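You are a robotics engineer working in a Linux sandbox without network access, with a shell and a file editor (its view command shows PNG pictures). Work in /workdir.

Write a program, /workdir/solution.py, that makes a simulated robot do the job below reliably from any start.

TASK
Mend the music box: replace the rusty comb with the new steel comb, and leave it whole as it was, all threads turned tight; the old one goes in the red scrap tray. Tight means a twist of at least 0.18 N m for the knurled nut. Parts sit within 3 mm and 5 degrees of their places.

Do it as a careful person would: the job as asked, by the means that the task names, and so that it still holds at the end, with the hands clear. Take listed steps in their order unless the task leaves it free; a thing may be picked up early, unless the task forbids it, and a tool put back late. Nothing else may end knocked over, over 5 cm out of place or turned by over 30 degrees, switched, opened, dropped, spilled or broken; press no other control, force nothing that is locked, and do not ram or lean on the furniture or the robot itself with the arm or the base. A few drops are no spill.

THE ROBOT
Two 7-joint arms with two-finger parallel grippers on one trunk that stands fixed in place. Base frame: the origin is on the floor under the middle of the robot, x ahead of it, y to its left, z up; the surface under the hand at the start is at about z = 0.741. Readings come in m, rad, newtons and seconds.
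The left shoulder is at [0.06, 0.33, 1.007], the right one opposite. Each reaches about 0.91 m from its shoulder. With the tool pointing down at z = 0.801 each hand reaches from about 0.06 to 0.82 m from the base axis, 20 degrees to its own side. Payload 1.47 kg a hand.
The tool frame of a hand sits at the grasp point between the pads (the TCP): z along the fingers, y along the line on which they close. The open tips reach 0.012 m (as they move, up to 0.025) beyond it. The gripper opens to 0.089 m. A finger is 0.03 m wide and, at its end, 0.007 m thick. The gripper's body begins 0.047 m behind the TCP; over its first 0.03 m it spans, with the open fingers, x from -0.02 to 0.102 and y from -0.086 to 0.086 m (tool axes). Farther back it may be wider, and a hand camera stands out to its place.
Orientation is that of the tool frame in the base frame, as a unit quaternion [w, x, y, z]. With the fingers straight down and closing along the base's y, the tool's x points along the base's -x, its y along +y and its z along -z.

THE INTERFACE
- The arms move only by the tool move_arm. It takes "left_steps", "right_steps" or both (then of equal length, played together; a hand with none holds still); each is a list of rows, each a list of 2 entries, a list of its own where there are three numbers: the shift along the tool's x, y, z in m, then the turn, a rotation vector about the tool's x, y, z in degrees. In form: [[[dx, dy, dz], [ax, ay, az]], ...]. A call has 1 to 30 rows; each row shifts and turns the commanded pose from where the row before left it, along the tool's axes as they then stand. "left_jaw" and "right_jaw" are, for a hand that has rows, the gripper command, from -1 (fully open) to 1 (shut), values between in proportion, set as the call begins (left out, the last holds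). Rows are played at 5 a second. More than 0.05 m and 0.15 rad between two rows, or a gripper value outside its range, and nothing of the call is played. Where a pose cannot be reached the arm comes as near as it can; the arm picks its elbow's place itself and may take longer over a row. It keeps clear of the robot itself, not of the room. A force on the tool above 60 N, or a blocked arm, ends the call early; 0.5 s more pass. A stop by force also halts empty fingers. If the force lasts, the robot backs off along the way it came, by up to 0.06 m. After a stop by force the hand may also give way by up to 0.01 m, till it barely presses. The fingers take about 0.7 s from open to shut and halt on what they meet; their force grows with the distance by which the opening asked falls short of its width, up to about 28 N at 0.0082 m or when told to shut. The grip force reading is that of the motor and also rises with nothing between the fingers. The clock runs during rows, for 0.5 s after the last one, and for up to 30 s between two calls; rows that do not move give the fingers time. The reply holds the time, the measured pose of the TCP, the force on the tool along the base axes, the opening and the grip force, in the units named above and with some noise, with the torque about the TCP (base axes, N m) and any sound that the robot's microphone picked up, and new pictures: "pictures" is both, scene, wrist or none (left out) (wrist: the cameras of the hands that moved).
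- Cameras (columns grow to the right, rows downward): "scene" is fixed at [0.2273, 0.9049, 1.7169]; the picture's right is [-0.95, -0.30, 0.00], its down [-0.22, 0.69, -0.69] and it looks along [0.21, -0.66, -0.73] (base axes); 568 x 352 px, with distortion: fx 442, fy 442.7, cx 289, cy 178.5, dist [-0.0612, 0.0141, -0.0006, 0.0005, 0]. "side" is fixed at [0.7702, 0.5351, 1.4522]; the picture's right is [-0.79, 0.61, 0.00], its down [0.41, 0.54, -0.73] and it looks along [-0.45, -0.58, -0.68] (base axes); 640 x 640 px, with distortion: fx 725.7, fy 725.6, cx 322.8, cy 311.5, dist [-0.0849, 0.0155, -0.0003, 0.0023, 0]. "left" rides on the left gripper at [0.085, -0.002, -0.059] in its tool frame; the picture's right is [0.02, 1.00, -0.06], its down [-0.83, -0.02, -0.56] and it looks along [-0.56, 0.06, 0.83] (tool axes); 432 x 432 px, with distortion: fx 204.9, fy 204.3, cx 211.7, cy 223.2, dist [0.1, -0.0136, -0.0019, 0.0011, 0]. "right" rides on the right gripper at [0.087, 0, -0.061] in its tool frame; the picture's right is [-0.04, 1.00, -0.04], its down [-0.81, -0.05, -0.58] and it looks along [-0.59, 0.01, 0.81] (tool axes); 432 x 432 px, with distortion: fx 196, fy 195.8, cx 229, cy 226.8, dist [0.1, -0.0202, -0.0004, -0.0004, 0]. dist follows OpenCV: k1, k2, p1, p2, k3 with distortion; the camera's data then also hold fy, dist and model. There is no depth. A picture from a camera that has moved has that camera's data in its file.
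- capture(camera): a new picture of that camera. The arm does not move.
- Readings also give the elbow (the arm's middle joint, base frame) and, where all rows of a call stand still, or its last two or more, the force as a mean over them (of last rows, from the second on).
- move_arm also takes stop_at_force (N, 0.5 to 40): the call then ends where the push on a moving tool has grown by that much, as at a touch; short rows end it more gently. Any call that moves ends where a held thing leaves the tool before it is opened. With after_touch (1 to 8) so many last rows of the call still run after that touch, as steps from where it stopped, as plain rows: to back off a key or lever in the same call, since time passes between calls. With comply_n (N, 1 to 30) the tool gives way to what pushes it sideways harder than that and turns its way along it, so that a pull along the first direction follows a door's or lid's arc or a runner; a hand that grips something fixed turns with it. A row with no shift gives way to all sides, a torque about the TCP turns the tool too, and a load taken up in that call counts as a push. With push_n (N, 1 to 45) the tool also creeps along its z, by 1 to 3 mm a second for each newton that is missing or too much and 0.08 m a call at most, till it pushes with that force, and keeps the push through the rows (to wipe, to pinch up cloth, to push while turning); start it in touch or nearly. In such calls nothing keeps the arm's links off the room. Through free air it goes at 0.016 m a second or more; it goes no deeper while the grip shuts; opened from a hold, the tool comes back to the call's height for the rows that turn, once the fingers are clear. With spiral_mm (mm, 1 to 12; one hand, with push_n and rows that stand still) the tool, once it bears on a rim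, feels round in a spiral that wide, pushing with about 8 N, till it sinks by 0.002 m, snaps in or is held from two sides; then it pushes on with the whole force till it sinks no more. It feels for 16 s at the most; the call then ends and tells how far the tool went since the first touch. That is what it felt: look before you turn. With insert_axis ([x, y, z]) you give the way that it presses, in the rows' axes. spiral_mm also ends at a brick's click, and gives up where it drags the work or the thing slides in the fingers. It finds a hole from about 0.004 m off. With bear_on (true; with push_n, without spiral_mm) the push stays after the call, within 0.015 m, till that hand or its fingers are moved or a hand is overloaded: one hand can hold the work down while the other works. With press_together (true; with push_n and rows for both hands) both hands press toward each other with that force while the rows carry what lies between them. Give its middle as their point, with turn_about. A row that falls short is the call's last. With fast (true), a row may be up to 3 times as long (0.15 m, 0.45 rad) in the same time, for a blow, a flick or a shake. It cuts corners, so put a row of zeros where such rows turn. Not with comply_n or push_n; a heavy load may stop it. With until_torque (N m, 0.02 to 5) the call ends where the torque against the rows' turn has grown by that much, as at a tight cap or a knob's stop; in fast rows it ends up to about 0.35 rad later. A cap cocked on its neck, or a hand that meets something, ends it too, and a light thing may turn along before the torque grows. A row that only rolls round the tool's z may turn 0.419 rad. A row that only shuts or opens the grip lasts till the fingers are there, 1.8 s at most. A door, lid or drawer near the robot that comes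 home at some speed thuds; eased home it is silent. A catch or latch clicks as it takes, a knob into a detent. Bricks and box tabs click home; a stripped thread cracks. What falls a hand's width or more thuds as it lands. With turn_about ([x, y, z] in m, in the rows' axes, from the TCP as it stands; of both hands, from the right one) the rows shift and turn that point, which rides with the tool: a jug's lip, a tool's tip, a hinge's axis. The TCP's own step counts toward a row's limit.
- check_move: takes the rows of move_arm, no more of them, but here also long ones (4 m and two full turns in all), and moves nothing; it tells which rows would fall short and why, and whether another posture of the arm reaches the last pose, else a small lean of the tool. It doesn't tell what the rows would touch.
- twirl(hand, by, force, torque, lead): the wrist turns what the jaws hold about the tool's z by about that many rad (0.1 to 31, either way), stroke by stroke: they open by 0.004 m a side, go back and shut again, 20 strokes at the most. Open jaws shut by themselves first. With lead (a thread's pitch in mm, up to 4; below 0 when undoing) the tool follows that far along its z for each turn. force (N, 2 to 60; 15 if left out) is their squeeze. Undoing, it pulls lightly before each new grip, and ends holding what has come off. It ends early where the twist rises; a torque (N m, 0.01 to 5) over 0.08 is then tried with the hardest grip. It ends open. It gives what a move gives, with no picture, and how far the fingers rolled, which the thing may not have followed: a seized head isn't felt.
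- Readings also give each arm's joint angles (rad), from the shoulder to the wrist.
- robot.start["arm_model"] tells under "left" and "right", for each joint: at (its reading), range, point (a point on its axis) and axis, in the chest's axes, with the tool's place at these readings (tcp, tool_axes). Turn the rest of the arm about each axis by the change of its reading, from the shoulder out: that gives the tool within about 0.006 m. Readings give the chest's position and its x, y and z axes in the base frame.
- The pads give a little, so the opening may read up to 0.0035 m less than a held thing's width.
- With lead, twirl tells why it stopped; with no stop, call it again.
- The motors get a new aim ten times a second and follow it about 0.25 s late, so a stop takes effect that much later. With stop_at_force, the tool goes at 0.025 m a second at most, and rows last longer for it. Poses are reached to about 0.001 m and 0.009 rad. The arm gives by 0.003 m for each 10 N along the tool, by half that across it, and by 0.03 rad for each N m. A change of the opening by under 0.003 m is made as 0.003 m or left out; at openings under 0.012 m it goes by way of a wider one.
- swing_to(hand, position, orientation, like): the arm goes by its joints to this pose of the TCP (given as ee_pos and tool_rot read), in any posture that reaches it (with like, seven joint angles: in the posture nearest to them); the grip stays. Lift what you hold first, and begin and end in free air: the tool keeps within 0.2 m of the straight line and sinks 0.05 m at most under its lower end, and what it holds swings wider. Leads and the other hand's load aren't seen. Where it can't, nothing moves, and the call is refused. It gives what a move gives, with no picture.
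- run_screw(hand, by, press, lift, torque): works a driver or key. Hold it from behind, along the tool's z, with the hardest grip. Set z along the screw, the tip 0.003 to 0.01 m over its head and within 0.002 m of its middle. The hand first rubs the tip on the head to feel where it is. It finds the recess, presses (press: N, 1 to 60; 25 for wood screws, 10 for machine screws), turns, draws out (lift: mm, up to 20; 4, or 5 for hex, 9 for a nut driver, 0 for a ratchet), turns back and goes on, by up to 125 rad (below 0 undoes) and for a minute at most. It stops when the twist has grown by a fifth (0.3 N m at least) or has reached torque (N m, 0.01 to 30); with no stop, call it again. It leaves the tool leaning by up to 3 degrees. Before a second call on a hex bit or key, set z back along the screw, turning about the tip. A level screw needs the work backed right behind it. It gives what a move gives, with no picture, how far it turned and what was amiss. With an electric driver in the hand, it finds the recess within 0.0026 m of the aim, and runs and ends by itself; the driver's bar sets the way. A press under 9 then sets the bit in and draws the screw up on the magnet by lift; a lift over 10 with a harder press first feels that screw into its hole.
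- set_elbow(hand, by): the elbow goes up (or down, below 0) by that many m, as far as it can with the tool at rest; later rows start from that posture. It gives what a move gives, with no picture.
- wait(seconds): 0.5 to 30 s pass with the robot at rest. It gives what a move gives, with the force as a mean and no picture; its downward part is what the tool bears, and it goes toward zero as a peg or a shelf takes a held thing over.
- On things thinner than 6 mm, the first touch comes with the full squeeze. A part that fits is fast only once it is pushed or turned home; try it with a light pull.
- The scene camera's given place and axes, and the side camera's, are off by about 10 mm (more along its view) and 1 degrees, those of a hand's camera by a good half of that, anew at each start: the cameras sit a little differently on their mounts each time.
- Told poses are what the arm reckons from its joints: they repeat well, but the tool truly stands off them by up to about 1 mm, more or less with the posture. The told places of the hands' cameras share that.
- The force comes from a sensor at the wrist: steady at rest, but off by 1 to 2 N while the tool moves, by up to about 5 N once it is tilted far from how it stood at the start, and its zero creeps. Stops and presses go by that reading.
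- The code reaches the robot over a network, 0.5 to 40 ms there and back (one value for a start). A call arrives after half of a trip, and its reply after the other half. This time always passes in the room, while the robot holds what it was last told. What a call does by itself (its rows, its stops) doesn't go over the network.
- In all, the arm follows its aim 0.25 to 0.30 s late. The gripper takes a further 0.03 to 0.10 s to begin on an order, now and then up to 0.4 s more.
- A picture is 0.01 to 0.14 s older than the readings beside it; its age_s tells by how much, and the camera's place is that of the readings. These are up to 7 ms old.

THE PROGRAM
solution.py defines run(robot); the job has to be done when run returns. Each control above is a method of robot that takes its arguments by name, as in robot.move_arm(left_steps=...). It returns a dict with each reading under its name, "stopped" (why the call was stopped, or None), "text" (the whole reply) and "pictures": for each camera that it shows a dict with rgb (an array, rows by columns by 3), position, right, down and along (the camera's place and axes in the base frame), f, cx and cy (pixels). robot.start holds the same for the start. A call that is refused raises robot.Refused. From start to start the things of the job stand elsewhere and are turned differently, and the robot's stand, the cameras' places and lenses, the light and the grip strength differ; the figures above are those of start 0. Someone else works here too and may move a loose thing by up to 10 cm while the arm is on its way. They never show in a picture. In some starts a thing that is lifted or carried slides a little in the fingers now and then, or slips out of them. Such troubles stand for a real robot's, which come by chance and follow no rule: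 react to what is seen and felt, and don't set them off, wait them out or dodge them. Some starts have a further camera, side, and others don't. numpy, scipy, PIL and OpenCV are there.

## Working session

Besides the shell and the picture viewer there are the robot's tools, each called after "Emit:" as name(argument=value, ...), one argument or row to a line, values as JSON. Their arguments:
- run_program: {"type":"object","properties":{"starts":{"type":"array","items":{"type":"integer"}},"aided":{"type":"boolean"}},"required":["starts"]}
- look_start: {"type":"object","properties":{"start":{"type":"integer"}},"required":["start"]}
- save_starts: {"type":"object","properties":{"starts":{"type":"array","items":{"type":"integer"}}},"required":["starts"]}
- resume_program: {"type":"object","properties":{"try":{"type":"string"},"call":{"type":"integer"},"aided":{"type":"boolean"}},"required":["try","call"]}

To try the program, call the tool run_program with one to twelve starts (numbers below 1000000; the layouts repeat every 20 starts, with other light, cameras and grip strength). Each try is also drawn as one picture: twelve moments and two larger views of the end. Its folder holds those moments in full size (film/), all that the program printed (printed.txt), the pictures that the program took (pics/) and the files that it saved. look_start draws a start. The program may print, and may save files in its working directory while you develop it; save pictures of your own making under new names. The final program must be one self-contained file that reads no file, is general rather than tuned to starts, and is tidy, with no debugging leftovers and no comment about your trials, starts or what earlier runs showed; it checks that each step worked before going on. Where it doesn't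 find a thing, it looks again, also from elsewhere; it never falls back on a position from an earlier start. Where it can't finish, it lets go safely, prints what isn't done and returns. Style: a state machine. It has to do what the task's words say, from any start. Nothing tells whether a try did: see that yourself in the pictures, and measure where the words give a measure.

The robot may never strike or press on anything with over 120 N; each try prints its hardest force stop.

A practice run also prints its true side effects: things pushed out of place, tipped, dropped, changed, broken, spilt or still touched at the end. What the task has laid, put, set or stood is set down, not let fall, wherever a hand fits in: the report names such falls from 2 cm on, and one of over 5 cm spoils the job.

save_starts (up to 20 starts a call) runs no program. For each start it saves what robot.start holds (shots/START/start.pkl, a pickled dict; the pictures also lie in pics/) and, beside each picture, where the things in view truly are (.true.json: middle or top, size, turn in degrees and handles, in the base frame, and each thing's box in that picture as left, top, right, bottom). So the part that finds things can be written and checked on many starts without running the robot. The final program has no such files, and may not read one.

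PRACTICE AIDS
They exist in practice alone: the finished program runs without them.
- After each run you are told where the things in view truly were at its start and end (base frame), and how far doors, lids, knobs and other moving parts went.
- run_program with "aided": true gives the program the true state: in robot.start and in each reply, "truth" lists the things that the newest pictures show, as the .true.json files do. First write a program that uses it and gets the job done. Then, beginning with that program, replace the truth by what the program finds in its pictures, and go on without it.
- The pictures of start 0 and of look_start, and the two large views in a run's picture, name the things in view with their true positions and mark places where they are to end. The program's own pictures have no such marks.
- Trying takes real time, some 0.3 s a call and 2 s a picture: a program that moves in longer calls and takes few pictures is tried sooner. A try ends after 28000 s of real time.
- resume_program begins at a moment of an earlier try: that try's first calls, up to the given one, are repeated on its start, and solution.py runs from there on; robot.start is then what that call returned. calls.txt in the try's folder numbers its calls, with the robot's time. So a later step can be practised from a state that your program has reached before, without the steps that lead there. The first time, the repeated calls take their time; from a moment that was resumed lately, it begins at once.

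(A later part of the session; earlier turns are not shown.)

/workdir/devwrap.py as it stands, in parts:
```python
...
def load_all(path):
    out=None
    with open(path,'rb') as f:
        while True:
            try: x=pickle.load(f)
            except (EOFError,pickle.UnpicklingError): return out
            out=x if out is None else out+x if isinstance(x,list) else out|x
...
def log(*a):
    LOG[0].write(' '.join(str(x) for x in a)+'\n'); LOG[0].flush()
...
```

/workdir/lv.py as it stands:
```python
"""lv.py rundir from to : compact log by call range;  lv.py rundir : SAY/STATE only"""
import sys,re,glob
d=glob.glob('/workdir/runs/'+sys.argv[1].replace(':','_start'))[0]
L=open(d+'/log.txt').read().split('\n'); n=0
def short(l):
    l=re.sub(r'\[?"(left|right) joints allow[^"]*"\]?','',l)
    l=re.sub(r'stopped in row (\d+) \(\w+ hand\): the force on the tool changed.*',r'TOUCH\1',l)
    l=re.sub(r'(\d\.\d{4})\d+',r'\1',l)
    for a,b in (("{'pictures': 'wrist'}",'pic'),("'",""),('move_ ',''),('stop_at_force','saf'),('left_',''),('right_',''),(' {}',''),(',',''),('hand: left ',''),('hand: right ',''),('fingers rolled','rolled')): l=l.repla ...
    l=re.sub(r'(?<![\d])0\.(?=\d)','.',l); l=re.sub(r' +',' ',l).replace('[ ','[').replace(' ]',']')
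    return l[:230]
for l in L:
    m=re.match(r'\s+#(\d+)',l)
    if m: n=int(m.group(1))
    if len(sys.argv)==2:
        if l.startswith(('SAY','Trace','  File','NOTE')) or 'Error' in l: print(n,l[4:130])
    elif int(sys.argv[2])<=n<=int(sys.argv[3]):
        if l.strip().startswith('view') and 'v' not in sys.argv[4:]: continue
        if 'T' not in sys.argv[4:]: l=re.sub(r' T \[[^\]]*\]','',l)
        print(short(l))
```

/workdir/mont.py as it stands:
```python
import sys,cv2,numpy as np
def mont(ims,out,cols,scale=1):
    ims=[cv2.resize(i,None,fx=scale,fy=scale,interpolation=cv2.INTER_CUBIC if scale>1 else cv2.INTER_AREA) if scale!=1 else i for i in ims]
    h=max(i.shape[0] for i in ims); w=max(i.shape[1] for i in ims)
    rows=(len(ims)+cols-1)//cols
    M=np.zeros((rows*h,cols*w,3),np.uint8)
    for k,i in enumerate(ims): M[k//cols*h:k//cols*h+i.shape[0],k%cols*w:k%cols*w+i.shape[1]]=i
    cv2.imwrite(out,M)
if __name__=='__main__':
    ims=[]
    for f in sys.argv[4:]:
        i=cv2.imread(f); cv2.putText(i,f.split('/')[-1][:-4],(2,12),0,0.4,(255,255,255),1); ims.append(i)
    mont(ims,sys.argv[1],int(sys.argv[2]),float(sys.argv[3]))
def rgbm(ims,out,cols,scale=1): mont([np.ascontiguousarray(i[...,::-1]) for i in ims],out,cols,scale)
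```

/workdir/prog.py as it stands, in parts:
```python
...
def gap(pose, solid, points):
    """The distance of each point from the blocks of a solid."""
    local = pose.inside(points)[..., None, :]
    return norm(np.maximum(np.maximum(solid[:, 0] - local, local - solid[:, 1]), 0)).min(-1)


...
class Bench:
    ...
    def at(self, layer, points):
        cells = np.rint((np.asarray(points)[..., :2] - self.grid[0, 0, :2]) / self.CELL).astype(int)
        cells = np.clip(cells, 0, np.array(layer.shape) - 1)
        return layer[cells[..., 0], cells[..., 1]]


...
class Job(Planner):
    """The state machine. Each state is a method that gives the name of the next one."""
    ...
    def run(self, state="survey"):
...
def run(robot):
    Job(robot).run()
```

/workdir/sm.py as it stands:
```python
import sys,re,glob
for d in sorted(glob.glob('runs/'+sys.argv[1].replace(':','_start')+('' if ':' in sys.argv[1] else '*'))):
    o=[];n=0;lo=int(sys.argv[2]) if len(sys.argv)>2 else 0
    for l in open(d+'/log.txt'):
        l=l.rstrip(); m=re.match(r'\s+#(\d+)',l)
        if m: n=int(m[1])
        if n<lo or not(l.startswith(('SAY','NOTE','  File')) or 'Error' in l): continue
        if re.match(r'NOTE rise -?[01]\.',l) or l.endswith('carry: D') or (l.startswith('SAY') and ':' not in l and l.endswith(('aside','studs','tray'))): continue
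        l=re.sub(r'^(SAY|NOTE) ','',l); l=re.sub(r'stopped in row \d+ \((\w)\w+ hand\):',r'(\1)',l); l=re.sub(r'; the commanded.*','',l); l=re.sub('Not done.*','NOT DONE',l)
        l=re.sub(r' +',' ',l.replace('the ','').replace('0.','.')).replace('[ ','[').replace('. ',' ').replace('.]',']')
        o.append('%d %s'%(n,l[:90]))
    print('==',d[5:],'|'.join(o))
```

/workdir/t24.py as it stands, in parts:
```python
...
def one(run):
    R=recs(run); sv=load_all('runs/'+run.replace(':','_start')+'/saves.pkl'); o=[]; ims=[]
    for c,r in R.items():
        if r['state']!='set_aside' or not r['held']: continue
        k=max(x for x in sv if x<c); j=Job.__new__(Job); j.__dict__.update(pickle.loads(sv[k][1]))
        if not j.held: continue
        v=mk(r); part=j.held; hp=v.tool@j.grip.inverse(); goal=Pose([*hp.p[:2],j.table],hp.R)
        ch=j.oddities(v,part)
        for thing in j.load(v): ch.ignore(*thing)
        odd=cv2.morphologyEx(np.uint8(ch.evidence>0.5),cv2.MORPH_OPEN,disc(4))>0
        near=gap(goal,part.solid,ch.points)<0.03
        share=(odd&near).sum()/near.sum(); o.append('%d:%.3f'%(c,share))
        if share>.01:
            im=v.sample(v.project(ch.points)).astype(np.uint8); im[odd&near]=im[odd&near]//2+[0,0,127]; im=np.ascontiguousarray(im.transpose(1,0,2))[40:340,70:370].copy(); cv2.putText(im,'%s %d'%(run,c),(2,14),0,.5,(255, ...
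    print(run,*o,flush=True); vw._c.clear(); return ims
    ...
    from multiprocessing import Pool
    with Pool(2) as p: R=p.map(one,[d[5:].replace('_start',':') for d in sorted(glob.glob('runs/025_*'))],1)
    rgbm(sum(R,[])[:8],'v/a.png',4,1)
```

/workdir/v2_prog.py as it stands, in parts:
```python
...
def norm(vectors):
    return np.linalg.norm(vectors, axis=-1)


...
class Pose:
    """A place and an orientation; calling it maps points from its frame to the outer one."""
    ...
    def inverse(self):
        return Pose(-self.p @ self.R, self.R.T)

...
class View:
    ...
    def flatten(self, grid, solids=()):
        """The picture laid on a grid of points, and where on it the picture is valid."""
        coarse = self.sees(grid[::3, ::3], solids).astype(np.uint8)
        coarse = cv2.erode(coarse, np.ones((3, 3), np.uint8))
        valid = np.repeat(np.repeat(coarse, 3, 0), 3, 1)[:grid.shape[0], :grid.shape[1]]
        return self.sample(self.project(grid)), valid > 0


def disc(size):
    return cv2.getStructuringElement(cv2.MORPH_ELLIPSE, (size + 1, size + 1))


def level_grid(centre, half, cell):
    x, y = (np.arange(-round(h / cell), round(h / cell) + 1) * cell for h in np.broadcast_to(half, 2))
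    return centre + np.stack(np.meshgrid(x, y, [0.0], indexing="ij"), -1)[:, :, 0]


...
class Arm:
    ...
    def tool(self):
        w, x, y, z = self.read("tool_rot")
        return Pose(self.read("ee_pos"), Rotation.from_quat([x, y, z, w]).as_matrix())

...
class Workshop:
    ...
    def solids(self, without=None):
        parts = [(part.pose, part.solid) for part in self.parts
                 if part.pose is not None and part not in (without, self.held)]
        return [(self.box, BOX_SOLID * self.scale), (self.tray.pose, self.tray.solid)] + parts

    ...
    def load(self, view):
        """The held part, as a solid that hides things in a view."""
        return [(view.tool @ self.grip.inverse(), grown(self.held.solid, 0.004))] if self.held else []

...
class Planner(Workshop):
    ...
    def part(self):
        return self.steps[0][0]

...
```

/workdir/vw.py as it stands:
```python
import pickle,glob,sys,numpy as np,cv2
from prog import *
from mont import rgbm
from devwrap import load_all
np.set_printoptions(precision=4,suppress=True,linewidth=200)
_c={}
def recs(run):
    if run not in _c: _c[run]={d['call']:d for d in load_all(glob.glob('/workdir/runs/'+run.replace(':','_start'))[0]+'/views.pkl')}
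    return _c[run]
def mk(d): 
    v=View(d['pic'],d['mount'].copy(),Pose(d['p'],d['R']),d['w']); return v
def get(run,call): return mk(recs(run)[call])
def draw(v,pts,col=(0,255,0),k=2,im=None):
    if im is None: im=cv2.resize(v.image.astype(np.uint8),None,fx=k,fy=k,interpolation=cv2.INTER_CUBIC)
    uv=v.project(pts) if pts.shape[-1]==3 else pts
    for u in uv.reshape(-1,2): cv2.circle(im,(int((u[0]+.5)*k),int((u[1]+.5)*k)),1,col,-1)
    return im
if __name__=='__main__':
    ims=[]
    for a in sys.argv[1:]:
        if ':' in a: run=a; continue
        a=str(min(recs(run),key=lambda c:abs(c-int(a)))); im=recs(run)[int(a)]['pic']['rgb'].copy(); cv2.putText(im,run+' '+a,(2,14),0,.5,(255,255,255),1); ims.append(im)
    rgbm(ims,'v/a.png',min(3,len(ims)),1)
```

```bash
cd /workdir && cat src/a_geom.py src/b_vision.py; cat insp.py t22.py; cat drop_test.py; cat dev_solution.py
```

```text
"""Mends the music box: nuts, clamp bar and rusty comb off, steel comb, bar and nuts on.

The hand cameras find the things and are calibrated on the box itself. Every part goes
through the same states (locate, grasp, carry, place, verify), and a part that is lost or
has been moved is searched for and taken up again.
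"""
import re
from contextlib import suppress
from itertools import product

import cv2
import numpy as np
from scipy import fft
from scipy.ndimage import maximum_filter1d
from scipy.optimize import least_squares
from scipy.spatial.transform import Rotation

UP = np.array([0.0, 0.0, 1.0])
TABLE_GUESS = 0.741


# ---------------------------------------------------------------- geometry

def turn(vector):
    return cv2.Rodrigues(np.asarray(vector, float))[0]


def wrap(angle):
    return (angle + np.pi) % (2 * np.pi) - np.pi


def heading(angle):
    return np.array([np.cos(angle), np.sin(angle), 0.0])


def norm(vectors):
    return np.linalg.norm(vectors, axis=-1)


def unit(vectors):
    return vectors / (norm(vectors)[..., None] + 1e-12)


class Pose:
    """A place and an orientation; calling it maps points from its frame to the outer one."""

    def __init__(self, p=(0.0, 0.0, 0.0), R=np.eye(3)):
        self.p, self.R = np.array(p, float), R

    @classmethod
    def level(cls, p, yaw):
        return cls(p, turn(UP * yaw))

    def __call__(self, points):
        return np.asarray(points) @ self.R.T + self.p

    def __matmul__(self, inner):
        return Pose(self(inner.p), self.R @ inner.R)

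    def inside(self, points):
        return (np.asarray(points) - self.p) @ self.R

    def inverse(self):
        return Pose(-self.p @ self.R, self.R.T)

    def shifted(self, by):
        return Pose(self.p + by, self.R)

    def nudged(self, step):
        """Shifted by step[:3] and turned by step[3:], both in the outer frame."""
        return Pose(self.p + step[:3], turn(step[3:6]) @ self.R)

    @property
    def yaw(self):
        return np.arctan2(-self.R[0, 1], self.R[1, 1])

    @property
    def tilt(self):
        return np.arccos(np.clip(self.R[2, 2], -1, 1))


def blocks(*spans):
    """Boxes given as (x0, x1, y0, y1, z0, z1), as an array of low and high corners."""
    return np.array(spans, float).reshape(-1, 3, 2).transpose(0, 2, 1)


def corners(solid):
    return np.array([list(product(*block.T)) for block in solid])


def skin(solid, spacing=0.006):
    """Points on the top and bottom faces of the blocks."""
    points = []
    for low, high in solid:
        counts = np.ceil((high - low)[:2] / spacing).astype(int) + 1
        spans = [np.linspace(low[k], high[k], counts[k]) for k in (0, 1)] + [[low[2], high[2]]]
        points.append(np.stack(np.meshgrid(*spans), -1).reshape(-1, 3))
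    return np.concatenate(points)


def gap(pose, solid, points):
    """The distance of each point from the blocks of a solid."""
    local = pose.inside(points)[..., None, :]
    return norm(np.maximum(np.maximum(solid[:, 0] - local, local - solid[:, 1]), 0)).min(-1)


def grown(solid, by):
    return solid + [[-by], [by]]


def first_hit(eye, rays, pose, solid):
    """How far rays from the eye go, in their own lengths, till they meet the solid."""
    start, rays = pose.inside(eye), rays @ pose.R
    rays = np.where(np.abs(rays) < 1e-9, 1e-9, rays)
    hit = np.full(rays.shape[:-1], np.inf)
    for low, high in solid:
        a, b = (low - start) / rays, (high - start) / rays
        enter, leave = np.minimum(a, b).max(-1), np.maximum(a, b).min(-1)
        hit = np.where((enter < leave) & (leave > 0), np.minimum(hit, enter), hit)
    return hit


# ---------------------------------------------------------------- shapes
# Metres, for a box of nominal size; box and parts share one scale, measured at the start.
# The box's frame is on the table midway between the studs, x toward the cylinder.
# A part's frame is at the middle of its underside (the comb's: of its spine), y along it.

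STUD_Y, STUD_TIP, PLATE_TOP, BOX_MIDDLE = 0.034, 0.087, 0.0333, 0.031
COMB_SEAT, BAR_SEAT, NUT_SEAT, NUT_TOP = 0.053, 0.065, 0.074, 0.090
PLATE = (-0.0278, 0.0888, -0.113, 0.113)
BOX_SOLID = blocks((-0.044, 0.106, -0.13, 0.13, 0, 0.021),
                   (-0.035, 0.097, -0.121, 0.121, 0.01, PLATE_TOP),
                   (-0.011, 0.011, -0.053, 0.053, 0.025, 0.053),
                   (0.043, 0.083, -0.08, 0.113, PLATE_TOP, 0.068),
                   (0.051, 0.075, -0.08, 0.113, 0.06, 0.077),
                   (0.05, 0.075, -0.116, -0.08, PLATE_TOP, 0.087),
                   (-0.003, 0.003, STUD_Y - 0.003, STUD_Y + 0.003, 0.053, STUD_TIP),
                   (-0.003, 0.003, -STUD_Y - 0.003, -STUD_Y + 0.003, 0.053, STUD_TIP))
TRAY_RIM, TRAY_FLOOR = 0.021, 0.004
FINGER_TIP = 0.0247


def finger_tip(opening):
    return np.interp(opening, [0.03, 0.045, 0.067, 0.089], [FINGER_TIP, 0.0232, 0.0195, 0.012])


def hand_solid(opening):
    """Fingers, links, knuckles, palm, wrist and camera, in the tool frame."""
    half, tip = opening / 2, finger_tip(opening)
    sides = [(-0.015, 0.015, half, half + 0.008, tip - 0.02, tip),
             (-0.016, 0.016, half, half + 0.014, tip - 0.04, tip - 0.02),
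             (-0.018, 0.018, half, half + 0.026, tip - 0.06, tip - 0.04),
             (-0.02, 0.02, half, half + 0.042, -0.1, tip - 0.06)]
    mirrored = [(x0, x1, -y1, -y0, z0, z1) for x0, x1, y0, y1, z0, z1 in sides]
    return blocks(*sides, *mirrored, (-0.02, 0.02, -0.05, 0.05, -0.08, -0.047),
                  (-0.045, 0.045, -0.058, 0.058, -0.3, -0.077),
                  (0.062, 0.108, -0.025, 0.025, -0.11, -0.046))


def rectangle(x0, x1, y0, y1, z, spacing=0.004):
    """An outline: rows of a point and its outward normal."""
    rows = []
    for a, b in (((x0, y0), (x1, y0)), ((x1, y0), (x1, y1)), ((x1, y1), (x0, y1)), ((x0, y1), (x0, y0))):
        a, b = np.array([*a, z]), np.array([*b, z])
        count = int(norm(b - a) / spacing)
        normal = np.cross(unit(b - a), UP)
        rows += [np.r_[a + (b - a) * (k + 0.5) / count, normal] for k in range(count)]
    return np.array(rows)


def circle(x, y, z, radius, count):
    normals = np.array([heading(2 * np.pi * k / count) for k in range(count)])
    return np.hstack([[x, y, z] + radius * normals, normals])


def scaled(outline, scale):
    return np.hstack([outline[:, :3] * scale, outline[:, 3:]])


# ---------------------------------------------------------------- vision

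PLAIN_MOUNT = np.array([0, 0, 0, 0, 0, 0, 0.005])


def goldness(rgb):
    return np.sqrt(np.maximum(rgb[..., 1] - 0.5 * rgb[..., 2], 0) + 20) / 4


def yellowness(rgb):
    return np.log((rgb[..., 1] + 12) / (rgb[..., 2] + 12))


def redness(rgb):
    return np.sqrt(np.maximum(rgb[..., 0] - 1.4 * rgb[..., 1], 0) + 10) / 4


def greyness(rgb):
    return np.log((rgb[..., 2] + 12) / (rgb[..., 0] + 12))


class View:
    """A picture of a hand camera.

    mount corrects the camera's told data (shift, turn, focal length); its views share it.
    """

    def __init__(self, picture, mount, tool, opening):
        self.image = picture["rgb"].astype(np.float32)
        self.size = self.image.shape[1::-1]
        self.focal = np.array([picture["f"], picture.get("fy", picture["f"])])
        self.centre = np.array([picture["cx"], picture["cy"]])
        self.dist = picture.get("dist", np.zeros(5))
        left, _, right = np.linalg.svd(np.array([picture[k] for k in ("right", "down", "along")]).T)
        self.told = Pose(picture["position"], left @ right)
        self.mount, self.tool = mount, tool
        self.fingers = hand_solid(opening)[:-1]
        self.fields = {}

    def camera(self, mount=None):
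        mount = self.mount if mount is None else mount
        return self.told @ Pose(mount[:3], turn(mount[3:6]))

    def project(self, points, mount=None):
        mount = self.mount if mount is None else mount
        local = self.camera(mount).inside(points)
        x, y = (local[..., k] / np.maximum(local[..., 2], 1e-3) for k in (0, 1))
        k1, k2, p1, p2, k3 = self.dist
        r2 = np.minimum(x * x + y * y, 3.0)
        radial = 1 + r2 * (k1 + r2 * (k2 + r2 * k3))
        bent = [x * radial + 2 * p1 * x * y + p2 * (r2 + 2 * x * x),
                y * radial + 2 * p2 * x * y + p1 * (r2 + 2 * y * y)]
        return np.stack(bent, -1) * self.focal * (1 + mount[6]) + self.centre

    def sample(self, pixels):
        pixels = pixels.astype(np.float32)
        return cv2.remap(self.image, pixels[..., 0], pixels[..., 1], cv2.INTER_LINEAR,
                         borderMode=cv2.BORDER_REPLICATE)

    def frames(self, pixels):
        return ((pixels > 4) & (pixels < np.array(self.size) - 5)).all(-1)

    def sees(self, points, solids=()):
        seen, eye = self.frames(self.project(points)), self.camera().p
        for pose, solid in [(self.tool, self.fingers), *solids]:
            seen &= first_hit(eye, points - eye, pose, solid) > 1 - 0.002 / norm(points - eye)
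        return seen

    def edges(self, channel):
        if channel not in self.fields:
            self.fields[channel] = edge_field(self.image, channel)
        return self.fields[channel]

    def flatten(self, grid, solids=()):
        """The picture laid on a grid of points, and where on it the picture is valid."""
        coarse = self.sees(grid[::3, ::3], solids).astype(np.uint8)
        coarse = cv2.erode(coarse, np.ones((3, 3), np.uint8))
        valid = np.repeat(np.repeat(coarse, 3, 0), 3, 1)[:grid.shape[0], :grid.shape[1]]
        return self.sample(self.project(grid)), valid > 0


def disc(size):
    return cv2.getStructuringElement(cv2.MORPH_ELLIPSE, (size + 1, size + 1))


def level_grid(centre, half, cell):
    x, y = (np.arange(-round(h / cell), round(h / cell) + 1) * cell for h in np.broadcast_to(half, 2))
    return centre + np.stack(np.meshgrid(x, y, [0.0], indexing="ij"), -1)[:, :, 0]


def edge_field(rgb, channel, thinning=0):
    """Edges as complex numbers of at most unit length.

    With a channel they point the way in which it falls. Without one any change of colour
    counts, and the angle is doubled so that the sense of the change doesn't matter; these
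    fade beside a stronger edge within thinning pixels.
    """
    layers = channel(rgb)[..., None] if channel else np.log(rgb + 20)
    layers = np.atleast_3d(cv2.GaussianBlur(layers, (0, 0), 0.9))
    slope = np.gradient(layers, axis=0) + 1j * np.gradient(layers, axis=1)
    if channel:
        return -slope[..., 0] / (np.abs(slope[..., 0]) + 0.04)
    return (slope ** 2).sum(-1) / (cv2.dilate((np.abs(slope) ** 2).sum(-1), disc(2 * thinning)) + 0.03 ** 2)


def search(views, outlines, grid, yaws, channel=None, solids=(), allowed=True):
    """Slides level outlines over a grid; gives the best score there is for each cell,
    with the yaw and the outline's number that reached it."""
    cell = grid[1, 0, 0] - grid[0, 0, 0]
    field, cover = 0, 0
    for view in views:
        rgb, valid = view.flatten(grid, solids)
        weight = valid / norm(grid - view.camera().p) ** 4
        field, cover = field + edge_field(rgb, channel) * weight, cover + weight
    field = field / (cover + 1e-9)
    margin = int(max(norm(outline[:, :2]).max() for outline in outlines) / cell) + 2
    shape = [fft.next_fast_len(n + margin) for n in field.shape]
    spectrum = fft.fft2(field.astype(np.complex64), shape)
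    best = np.full(field.shape + (3,), -1.0)
    for number, outline in enumerate(outlines):
        for yaw in yaws:
            spin = np.exp(1j * yaw)
            places = (outline[:, 0] + 1j * outline[:, 1]) * spin / cell
            normals = ((outline[:, 3] + 1j * outline[:, 4]) * spin) ** (1 if channel else 2)
            stamp = np.zeros(shape, np.complex64)
            np.add.at(stamp, (np.rint(places.real).astype(int), np.rint(places.imag).astype(int)), normals)
            score = fft.ifft2(spectrum * fft.fft2(stamp).conj()).real / len(outline)
            score = score[:field.shape[0], :field.shape[1]]
            better = (score > best[..., 0]) & allowed
            best[better, 0], best[better, 1:] = score[better], (yaw, number)
    return best


def peaks(best, grid, count, apart):
    """The highest scores of a search, as (score, pose, outline number)."""
    scores, found = best[..., 0].copy(), []
    for _ in range(count):
        at = np.unravel_index(scores.argmax(), scores.shape)
        found.append((scores[at], Pose.level(grid[at], best[at][1]), int(best[at][2])))
        scores[norm(grid - grid[at]) < apart] = -1
    return found


def across_edges(view, pose, outline):
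    """An outline's pixels, its outward normals in the picture, and pixels per metre along them."""
    points, outward = pose(outline[:, :3]), outline[:, 3:] @ pose.R.T
    pixels = view.project(points)
    along = unit(view.project(points + 0.001 * np.cross(pose.R[:, 2], outward)) - pixels)
    across = along[:, ::-1] * [1, -1]
    gain = ((view.project(points + 0.001 * outward) - pixels) * across).sum(-1) * 1000
    return pixels, across * np.where(gain < 0, -1, 1)[:, None], np.abs(gain)


def find_edges(view, pose, outline, reach, channel):
    """Looks across an outline, up to reach metres, for the picture's edges.

    Gives the outline's points that have one, its pixels and the picture's normals there.
    """
    if not len(outline):
        return np.zeros((0, 3)), np.zeros((0, 2)), np.zeros((0, 2))
    pixels, across, gain = across_edges(view, pose, outline)
    span = np.maximum(gain * reach, 1.5)
    steps = np.arange(-np.ceil(span.max()) - 3, np.ceil(span.max()) + 3.1, 0.5)
    line = pixels[:, None] + steps[:, None] * across[:, None]
    rgb = sum(view.sample(line + k * across[:, None, ::-1] * [1, -1]) for k in (-1, 0, 1)) / 3
    if channel:
        slope = -np.gradient(cv2.GaussianBlur(channel(rgb), (7, 1), 1.2), axis=1)
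    else:
        slope = norm(np.gradient(cv2.GaussianBlur(np.sqrt(rgb + 10) / 5, (7, 1), 1.2), axis=1))
    crest = (slope >= np.roll(slope, 1, 1)) & (slope > np.roll(slope, -1, 1))
    liking = crest * slope * np.maximum(1 - 0.6 * (steps / span[:, None]) ** 2, 0)
    rows, at = np.arange(len(outline)), liking[:, 1:-1].argmax(1) + 1
    before, top, after = (slope[rows, at + k] for k in (-1, 0, 1))
    offset = steps[at] + 0.25 * np.clip((after - before) / (2 * top - before - after + 1e-9), -1, 1)
    found = liking[rows, at] > 0.012
    return outline[found, :3], (pixels + offset[:, None] * across)[found], across[found]


def find_hole(view, pose, radius, reach):
    """The pixel of the round hole nearest to the pose, in its plane, and how clear it is."""
    cell = radius / 8
    local = level_grid(np.zeros(3), reach + 3 * radius, cell)
    rgb = view.sample(view.project(pose(local)))
    distance = norm(local) / radius
    middle = len(local) // 2
    near = distance[middle - 20:middle + 21, middle - 20:middle + 21]
    ring, disc = (np.float32(k / k.sum()) for k in ((near > 1.4) & (near < 2.2), near < 0.8))
    log = np.log(rgb + 12)
    face = cv2.filter2D(log, -1, ring)
    grain = np.maximum(cv2.filter2D(log * log, -1, ring) - face ** 2, 0).sum(-1)
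    contrast = (cv2.filter2D(log * log, -1, disc) - 2 * cv2.filter2D(log, -1, disc) * face + face ** 2).sum(-1)
    clarity = np.sqrt(np.maximum(contrast, 0)) / (np.sqrt(grain) + 0.05) * (norm(local) <= reach)
    centre = local[np.unravel_index(clarity.argmax(), clarity.shape)]
    for _ in range(4):
        offset = (local - centre) / radius
        distance = norm(offset)
        basis = np.dstack([np.ones_like(distance), offset[..., :2]])
        ring = (distance > 1.4) & (distance < 2.2)
        change = norm(rgb - basis @ np.linalg.lstsq(basis[ring], rgb[ring], rcond=None)[0])
        weight = np.clip(2 * change / (np.median(change[distance < 0.9]) + 1e-6) - 0.5, 0, 1)
        weight = weight * np.clip((1.45 - distance) / 0.2, 0, 1) + 1e-9
        centre = (local * weight[..., None]).sum((0, 1)) / weight.sum()
    return view.project(pose(centre)), clarity.max()


class Shape:
    """How a thing looks from above: its outline, its round holes and the channel it shows in."""

    def __init__(self, outline, holes=(), bore=0.0, channel=None, edge_weight=0.8):
        self.outline, self.holes = outline, np.array(holes, float).reshape(-1, 3)
        self.bore, self.channel, self.edge_weight = bore, channel, edge_weight


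class Sighting:
    """The edges and holes of a shape that one view shows near a pose."""

    def __init__(self, view, shape, pose, reach, solids=()):
        self.view, self.shape = view, shape
        self.outline = shape.outline[view.sees(pose(shape.outline[:, :3]), solids)]
        self.points, self.pixels, self.across = find_edges(view, pose, self.outline, reach, shape.channel)
        self.which = np.flatnonzero(view.sees(pose(shape.holes), solids))
        found = [find_hole(view, Pose(pose(shape.holes[k]), pose.R), shape.bore, reach) for k in self.which]
        self.hole_pixels = np.array([pixel for pixel, _ in found]).reshape(-1, 2)
        self.clarity = np.array([clarity for _, clarity in found])

    def hole_errors(self, pose, mount=None, holes=None):
        holes = self.shape.holes if holes is None else holes
        return self.view.project(pose(holes[self.which]), mount) - self.hole_pixels

    def errors(self, pose, mount=None, stretch=1.0, holes=None):
        """Weighted pixel errors, flattened for outliers."""
        edges = ((self.view.project(pose(self.points * stretch), mount) - self.pixels) * self.across).sum(-1)
        weights = np.minimum(self.clarity / 3, 1)[:, None] * 5
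        return np.r_[soften(edges, 0.6) * self.shape.edge_weight,
                     (soften(self.hole_errors(pose, mount, holes), 0.7) * weights).ravel()]

    def edge_scores(self, pose):
        pixels, across, _ = across_edges(self.view, pose, self.outline)
        normals = (across[:, 1] + 1j * across[:, 0]) ** (1 if self.shape.channel else 2)
        columns, rows = np.rint(np.clip(pixels, 0, np.array(self.view.size) - 1)).astype(int).T
        return (self.view.edges(self.shape.channel)[rows, columns] * normals.conj()).real

    def hole_scores(self, pose):
        return np.clip(self.clarity / 2 - 0.5, 0, 1) * np.clip(2.5 - norm(self.hole_errors(pose)), 0, 1)


def soften(errors, width):
    return np.sign(errors) * width * np.sqrt(np.log1p((errors / width) ** 2))


class Fit:
    """A shape's pose fitted to views.

    slack is how far the pose may be off, in its six freedoms; zero holds a freedom still.
    edges and holes, each from 0 to 1, say how well the pictures bear the pose out.
    """

    def __init__(self, views, shape, pose, slack, reaches, solids=()):
        slack = np.array(slack, float)
        free = np.diag(slack)[:, slack > 0]
        start, step = pose, np.zeros(free.shape[1])

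        def residuals(x):
            at = start.nudged(free @ x)
            return np.concatenate([sighting.errors(at) for sighting in sightings] + [x])

        for reach in reaches:
            sightings = [Sighting(view, shape, pose, reach, solids) for view in views]
            step = least_squares(residuals, step, max_nfev=15, x_scale=0.2).x
            pose = start.nudged(free @ step)
        edges = np.concatenate([sighting.edge_scores(pose) for sighting in sightings])
        holes = np.concatenate([sighting.hole_scores(pose) for sighting in sightings])
        self.pose = pose
        self.edges = edges.sum() / max(len(edges), 0.3 * len(shape.outline))
        self.holes = holes.sum() / max(len(holes), len(shape.holes), 1)


def plate_shape(scale, with_nuts=False):
    bores = [(0, y, NUT_TOP) for y in (STUD_Y, -STUD_Y)] if with_nuts else []
    return Shape(scaled(rectangle(*PLATE, PLATE_TOP), scale), np.array(bores) * scale, 0.003 * scale, goldness)


def box_cover(box, scale):
    """What stands on the plate and may hide its edges."""
    stack = blocks((-0.013, 0.042, -0.055, 0.055, COMB_SEAT, NUT_SEAT))
    return [(box, np.concatenate([grown(BOX_SOLID[2:], 0.002), stack]) * scale)]


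def calibrate(views, box, scale, first, with_mount, load):
    """Fits the box's pose, and with_mount the camera's mount, to views from all round.

    The first time the nuts are still on: their bores count too, and the box's height and
    scale are fitted. The mount changes in place. Gives the box's pose and scale, and how
    well the edges (in the worst view) and the bores agree.
    """
    mount = views[0].mount
    slack = np.r_[np.array([0.006] * 3 + [0.01] * 3 + [0.005]) * with_mount,
                  0.02, 0.02, 0.02 * first, 0.1, 0.05 * first, 0.0015, 0.0015]
    start = np.r_[PLAIN_MOUNT if with_mount else mount, box.p, box.yaw, scale, 0.0007, 0.0007]
    plate, x = plate_shape(1.0, first), np.zeros(len(slack))

    def unpack(x):
        values = start + slack * x
        bores = plate.holes * values[11] + values[12:12 + len(plate.holes), None] * UP
        return values[:7], Pose.level(values[7:10], values[10]), values[11], bores

    def residuals(x):
        new_mount, new_box, new_scale, bores = unpack(x)
        errors = [sighting.errors(new_box, new_mount, new_scale / scale, bores) for sighting in sightings]
        return np.concatenate(errors + [x])

    for reach in (0.012, 0.006, 0.004, 0.002, 0.0015):
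        mount[:], box, scale, bores = unpack(x)
        shape = Shape(scaled(plate.outline, scale), bores if reach < 0.005 else (), 0.003 * scale, goldness)
        sightings = [Sighting(view, shape, box, reach, box_cover(box, scale) + load(view)) for view in views]
        x = least_squares(residuals, x, max_nfev=20, x_scale=0.2).x
    mount[:], box, scale, bores = unpack(x)
    edges = min(np.r_[sighting.edge_scores(box), 0].mean() for sighting in sightings)
    holes = np.concatenate([sighting.hole_scores(box) for sighting in sightings] + [[0]]).mean()
    return box, scale, edges, holes
"""collect the inspect() situations of logged runs -> insp.pkl"""
from vw import *
import re
View.__setstate__=lambda v,d: v.__dict__.update(d,image=d['image'].astype(np.float32))
def collect(run):
    d='runs/'+run.replace(':','_start'); n=0; out=[]; st=None
    for l in open(d+'/log.txt'):
        m=re.match(r'\s+#(\d+)',l)
        if m: n=int(m[1])
        m=re.match(r'STATE (\w+) call (\d+)',l)
        if m: st=(m[1],int(m[2]))
        m=re.match(r'\s+calib \[([^\]]*)\] (\S+) s',l)
        if m: box=(np.array(m[1].split(),float),np.radians(float(m[2])))
        m=re.match(r'NOTE hunt(\d+) (.*)',l)
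        if m:
            if st[0]=='search_box' and m[1]=='6': trip=n
            elif m[1]!='1': out.append(dict(run=run,save=st[1],trip=trip if m[1]=='12' else None,call=n,box=box,old=m[2]))
    return out
def job_of(c):
    sv=load_all('runs/'+c['run'].replace(':','_start')+'/saves.pkl')
    j=Job.__new__(Job); j.__dict__.update(pickle.loads(sv[c['save']][1])); del sv
    s=j.scale
    for p,q in zip(j.parts,[make_nut('left nut',s,STUD_Y),make_nut('right nut',s,-STUD_Y),make_bar(s),make_comb('rusty comb','rust',s),make_comb('steel comb','steel',s)]): p.body,p.grips=q.body,q.grips
    if 'box' in c: j.place_box(Pose.level(*c['box']))
    return j
def views_of(c):
    R=recs(c['run']); last=lambda n,k:[mk(R[x]) for x in sorted(x for x in R if x<=n)[-k:]]
    return last(c['call'],3), last(c['trip'],6) if c['trip'] else []
if __name__=='__main__':
    C=sum([collect('023:%d'%s) for s in (1,2,3,8,13,17)],[]); pickle.dump(C,open('insp.pkl','wb'))
    print(len(C)); print('; '.join('%d %s@%d %s'%(k,c['run'][4:],c['call'],re.sub(r' +',' ',c['old']).replace('0.','.')) for k,c in enumerate(C)))
from t20 import *
def one(k):
    j,part,close,changes,centre=setup(k); odd=[j.oddities(v,part) for v in close]
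    h=j.hunt(part,[*odd,*odd,*changes],centre,.07); mid=h.pose(part.body.middle)
    print(k,part.name.split()[1],(j.box.inside(mid)*1e3).round().astype(int).tolist(),'t%.0f c%.2f e%.2f'%(np.degrees(h.pose.tilt),h.cover,h.edges),'OK' if part.shows_in(h,close) else 'no',end='; ',flush=True)
    v=close[1]; r=part.body.ridges; pts=h.pose(r[:,0]+part.body.middle); vis=(((r[:,2:]@h.pose.R.T)*(v.camera().p-pts)[:,None]).sum(-1)>0).any(1)
    im=cv2.getRectSubPix(draw(v,pts[vis]),(230,230),tuple(map(float,np.clip(v.project(mid)*2,0,860)))); cv2.putText(im,str(k),(2,14),0,.5,(255,255,255),1); return im
if __name__=='__main__':
    from multiprocessing import Pool
    with Pool(2) as p: R=p.map(one,list(map(int,sys.argv[1:])),1)
    rgbm(R,'v/a.png',6,1)
import sys; sys.path.insert(0,'/workdir')
import devwrap, numpy as np
SEED=0; STEPS=range(8)
def patch(P,job,log):
    rng=np.random.default_rng(SEED+int(abs(job.arms[0].aim[:3].sum())*1e5)); done=set(); orig=P.Job.carry
    def carry(self):
        k=8-len(self.steps)
        if k in done or k not in STEPS or self.regrip: return orig(self)
        done.add(k); part,arm=self.part,self.arm
        side=rng.uniform(-1,1)*np.radians(110)+np.pi
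        if part.toothed: side=(1 if part.metal=='steel' else -1)*np.radians(rng.uniform(50,170))
        d=P.heading(side); edge=min(0.13/abs(d[1]),(0.044 if d[0]<0 else .1)/abs(d[0]))+(0.0 if part.round else 0.02)
        p=part.seat.p*[1,1,0]+d*edge*rng.uniform(0.0,1)
        pose=self.box@P.Pose.level(p+P.UP*(P.STUD_TIP*self.scale+0.011),rng.normal()*P.norm(p)*3)
        aim=arm.aim_at(pose@self.grip)
        if part.round: aim[3]=arm.aim[3]
        self.travel(aim)
        log('NOTE drop',part.name,(p[:2]*1e3).round())
        arm.pause(8,opening=part.width+0.006)
        if abs(arm.opening-self.choice.width)<.0046: arm.pause(2,opening=part.width+0.01)
        raise P.Setback('D')
    P.Job.carry=carry
def run(robot): devwrap.main(robot,patch=patch)
import sys; sys.path.insert(0,'/workdir')
import devwrap
def run(robot): devwrap.main(robot)
```

```bash
cd /workdir && cat > t25.py <<'E'
from insp import *
import vw
def hue(rgb):
    red, green, blue = np.moveaxis(np.log(cv2.medianBlur(rgb.astype(np.uint8), 3) + 12.0), -1, 0)
    return np.dstack([red - green, 0.6 * (green - blue), 0.2 * green])
def one(run):
    R=recs(run); sv=load_all('runs/'+run.replace(':','_start')+'/saves.pkl'); o=[]; ims=[]; last=-9
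    for c,r in R.items():
        if r['state']!='set_aside' or not r['held']: continue
        k=max(x for x in sv if x<c); j=Job.__new__(Job); j.__dict__.update(pickle.loads(sv[k][1]))
        if not j.held: continue
        v=mk(r); part=j.held; hp=v.tool@j.grip.inverse(); goal=Pose([*hp.p[:2],j.table],hp.R)
        grid=level_grid(goal.p,0.15,0.002)
        rgb,valid=v.flatten(grid,j.solids()+j.load(v))
        valid&=~j.bench.at(j.bench.beyond,grid)
        h=hue(rgb); d=norm(h-np.median(h[valid],0))
        odd=cv2.morphologyEx(np.uint8(valid&(d>0.14)),cv2.MORPH_OPEN,disc(2))>0
        near=gap(goal,part.solid,grid)<0.025
        share=(odd&near).sum()*4; o.append('%d:%d'%(c,share))
        if share>20:
            im=rgb.astype(np.uint8); im[odd&near]=im[odd&near]//2+[0,0,127]; im[~valid]//=2; im=cv2.resize(im,(300,300)); cv2.putText(im,'%s %d'%(run,c),(2,14),0,.5,(255,255,255),1); ims.append(im)
    print(run,*o,flush=True); vw._c.clear(); return ims
if __name__=='__main__':
    from multiprocessing import Pool
    with Pool(2) as p: R=p.map(one,[d[5:].replace('_start',':') for d in sorted(glob.glob('runs/025_*'))],1)
    rgbm(sum(R,[])[:12],'v/a.png',4,1)
E
python3 t25.py
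```

```text
025:100 67:0 106:0 131:0
025:101 67:0 119:0 146:0
025:102 76:0 127:0 152:0
025:106 80:0 136:0 162:0
025:103 80:0 135:0 161:108 508:0
025:107 63:0 102:0 129:0
025:109 57:0 106:0 133:624 437:0
025:111 84:0 135:0 162:0
025:112 78:0 109:0 134:0
025:114 74:0 110:0 136:0
025:118 77:0 137:0 163:0
025:119 63:0 107:0 132:0
```

View /workdir/v/a.png

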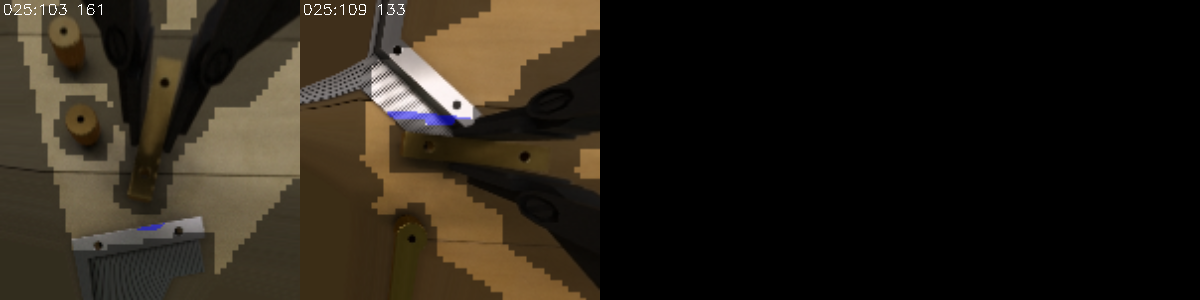

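```bash
cd /workdir && python3 sm.py 025:109 | cut -c1-1500; python3 lv.py 025:109 425 445 | cut -c1-220; python3 sm.py 025:103 | cut -c1-1500; cat t20.py | head -30
```

```text
== 025_start109 204 hunt1 [-191 289 34] t45 c.27 e.22 off 54 t0|206 hunt1 [-130 211 86] t80 c-.15 e.31 off 126 t0|208 hunt1 [-148 307 9] t5 c.51 e.22 off 3 t0|268 locate: clamp bar isn't where it was|407 rise -15.9|407 check_seat: right nut isn't fast on its seat|423 hunt6 [-3 2 86] t0 c.17 e.17 off 2 t0|429 hunt12 [-3 2 86] t0 c.08 e.18 off 1 t0|441 set_aside: right nut has to be gripped afresh|494 The music box is mended.
 #425 1340.2 l n1 pic p [.5131 -.0548 .9216] F [.14 -.52 .35] w .0888 j [.9 .5 -.2 1.8] 
 #426 1345.1 l n21 {jaw: -1.0} p [.5089 -.0295 .9219] F [.1 -.6 .5] w .0888 j [.6 .4 .1 -.1] 
 #427 1345.9 l n1 pic p [.5089 -.0295 .9218] F [.09 -.61 .38] w .0888 j [.6 .4 .1 -.1] 
 #428 1350.7 l n21 {jaw: -1.0} p [.5332 -.0348 .9211] F [-.1 -.5 .4] w .0888 j [.4 .5 .4 -2.] 
 #429 1351.5 l n1 pic p [.5331 -.0349 .9212] F [.12 -.66 .37] w .0888 j [.4 .5 .4 -2.] 
NOTE hunt12 [-3 2 86] t0 c.08 e.18 off 1 t0
STATE found call 429 t 1351.5 [([.526 -.007 .823] -119.0 0) ([.52 -.041 .823] -18.0 0)] grip [-.8 .6 30.8]
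STATE locate call 429 t 1351.5 [([.526 -.007 .823] -119.0 0) ([.52 -.041 .823] -18.0 0)] grip [-.8 .6 30.8]
 #430 1359.4 l n11 {jaw: .0645} p [.5198 -.0409 .8874] F [.0 -.5 .4] w .0414 j [.5 .5 .2 -1.1] 
STATE grasp call 430 t 1359.4 [([.526 -.007 .823] -119.0 0) ([.52 -.041 .823] -18.0 0)] grip [-.8 .6 30.8]
 #431 1360.2 l n1 p [.5198 -.041 .8876] F [.0 -.6 .4] w .0414 j [.5 .5 .2 -1.1] 
 #432 1363.2 l n12 {saf: 5} p [.5195 -.0406 .8421] F [.0 -.6 .5] w .0414 j [.5 .5 .2 -1.1] 
 #433 1364.8 l n4 {jaw: 1.0} p [.5194 -.0405 .8419] F [.03 -.5 .66] w .0278 j [.5 .5 .2 -1.1] 
STATE lift call 433 t 1364.8 [([.526 -.007 .823] -119.0 0) ([.52 -.041 .823] -18.0 0)] grip [0. 0. 29.2]
 #434 1367.6 l n11 {saf: 12} p [.5195 -.0398 .8727] F [.2 -.7 .0] w .0278 j [.5 .5 .2 -1.1] 
STATE carry call 434 t 1367.6 [([.526 -.007 .823] -119.0 0) ([.52 -.04 .854] -18.0 0)] grip [0. 0. 29.2]
 #435 1374.6 l n30 p [.43 .0045 .7755] F [.3 -.5 -.2] w .0278 j [.3 .4 .4 -2.1] 
 #436 1375.6 l n2 p [.4296 .0046 .7813] F [.2 -.6 .1] w .0278 j [.3 .4 .5 -2.2] 
STATE set_aside call 436 t 1375.6 [([.526 -.007 .823] -119.0 0) ([.43 .004 .762] -93.0 0)] grip [0. 0. 29.2]
 #437 1376.4 l n1 pic p [.4298 .0048 .7816] F [.17 -.57 .01] w .0278 j [.3 .4 .5 -2.2] 
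 fit [437] n28 h1 [.4299 .0045 .7528] yaw .2 tilt .2 d [.1 -.2 .4] e .53 h 1.00
 fit [437] n28 h1 [.4298 .0045 .7528] yaw .2 tilt .2 d [0. -.2 0.] e .53 h 1.00
 #438 1380.2 l n17 {saf: 3} p [.4297 .0041 .763] F [-.1 -.5 .6] w .0278 j [.3 .5 .4 -2.2] TOUCH16
 #439 1381.6 l n3 {jaw: .1544} p [.4301 .005 .7634] F [-.01 -.63 .52] w .0374 j [.3 .5 .4 -2.2] 
 #440 1383.5 l n7 p [.4297 .005 .8132] F [.2 -.8 .6] w .0374 j [.2 .3 .5 -2.2] 
 #441 1384.3 l n1 pic p [.4298 .0051 .8128] F [.17 -.79 .57] w .0374 j [.2 .3 .5 -2.2] 
 fit [441] n28 h1 [.4288 .0038 .736] yaw .0 tilt .0 d [-.9 0. 0.] e .68 h 1.00
SAY set_aside: the right nut has to be gripped afresh
STATE recover call 441 t 1384.3 [([.526 -.007 .823] -119.0 0) ([.43 .004 .744] -93.0 0)] grip [-0. .2 28.8]
 #442 1385.5 r n3 {jaw: -1.0} p [.3007 -.4203 1.0352] F [.02 -.16 -.28] w .0888 j [-.1 -.8 -.2 -2.5] 
 #443 1386.5 l n2 p [.4297 .0051 .8128] F [.15 -.78 .55] w .0374 j [.2 .3 .5 -2.2] 
 #444 1387.9 l n3 {jaw: .0645} p [.4298 .0051 .8128] F [.16 -.77 .57] w .0411 j [.2 .3 .5 -2.2] 
 #445 1390.3 l n9 p [.4299 .0049 .8951] F [.0 -.5 .5] w .0411 j [.2 .2 .6 -2.3] 
STATE prepare call 445 t 1390.3 [([.526 -.007 .823] -119.0 0) ([.43 .004 .744] -93.0 0)] grip [-0. .2 28.8]
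== 025_start103 208 carry: (r) held thing left tool|227 hunt6 [-26 -226 7] t0 c.29 e.18 off 3 t0|237 hunt12 [-27 -228 5] t0 c.39 e.30 off 1 t0|253 scrap: tray has been moved|257 carry: (r) held thing left tool|276 hunt6 [19 1 61] t0 c.00 e.17 off 417 t0|282 hunt12 [24 -2 81] t77 c-.04 e.19 off 417 t0|292 hunt12 [-45 -407 8] t0 c.04 e.28 off 2 t0|464 carry: (l) held thing left tool|479 hunt6 [-3 197 9] t180 c.56 e.13 off 2 t180|485 hunt12 [-3 199 7] t180 c.57 e.17 off 1 t180|490 hand_over|512 set_aside: right nut has to be gripped afresh|569 The music box is mended.
from insp import *
import prog,os
C=pickle.load(open('insp.pkl','rb'))
def setup(k):
    c=C[k]; j=job_of(c); part=j.part; close,trip=views_of(c)
    changes=[Change(v,j.table+PLATE_TOP,j.solids(part),e) for v,e in zip(trip,j.reference)]
    for ch in changes: ch.ignore(j.origin,part.solid)
    centre=np.mean([v.tool.p for v in close],0)*[1,1,0]+UP*j.table
    import vw; vw._c.clear()
    return j,part,close,changes,centre
if __name__=='__main__':
  for k in (0,1,23,25,47,54,58,60):
    j,part,close,changes,centre=setup(k); odd=[j.oddities(v,part) for v in close]; o=str(k)
    for col in (.25,.32,.4,.5):
        prog.COLLAR=col; b=make_nut('n',j.scale,0).body; sunk=lambda p:j.sunk(p,part)
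        h=Hunt(b,odd,changed_places(odd+changes,centre,.04,sunk),[],sunk); o+=' | %.2f t%.0f c%.2f e%.3f'%(col,np.degrees(h.pose.tilt),h.cover,h.edges)
    print(o,flush=True)
```

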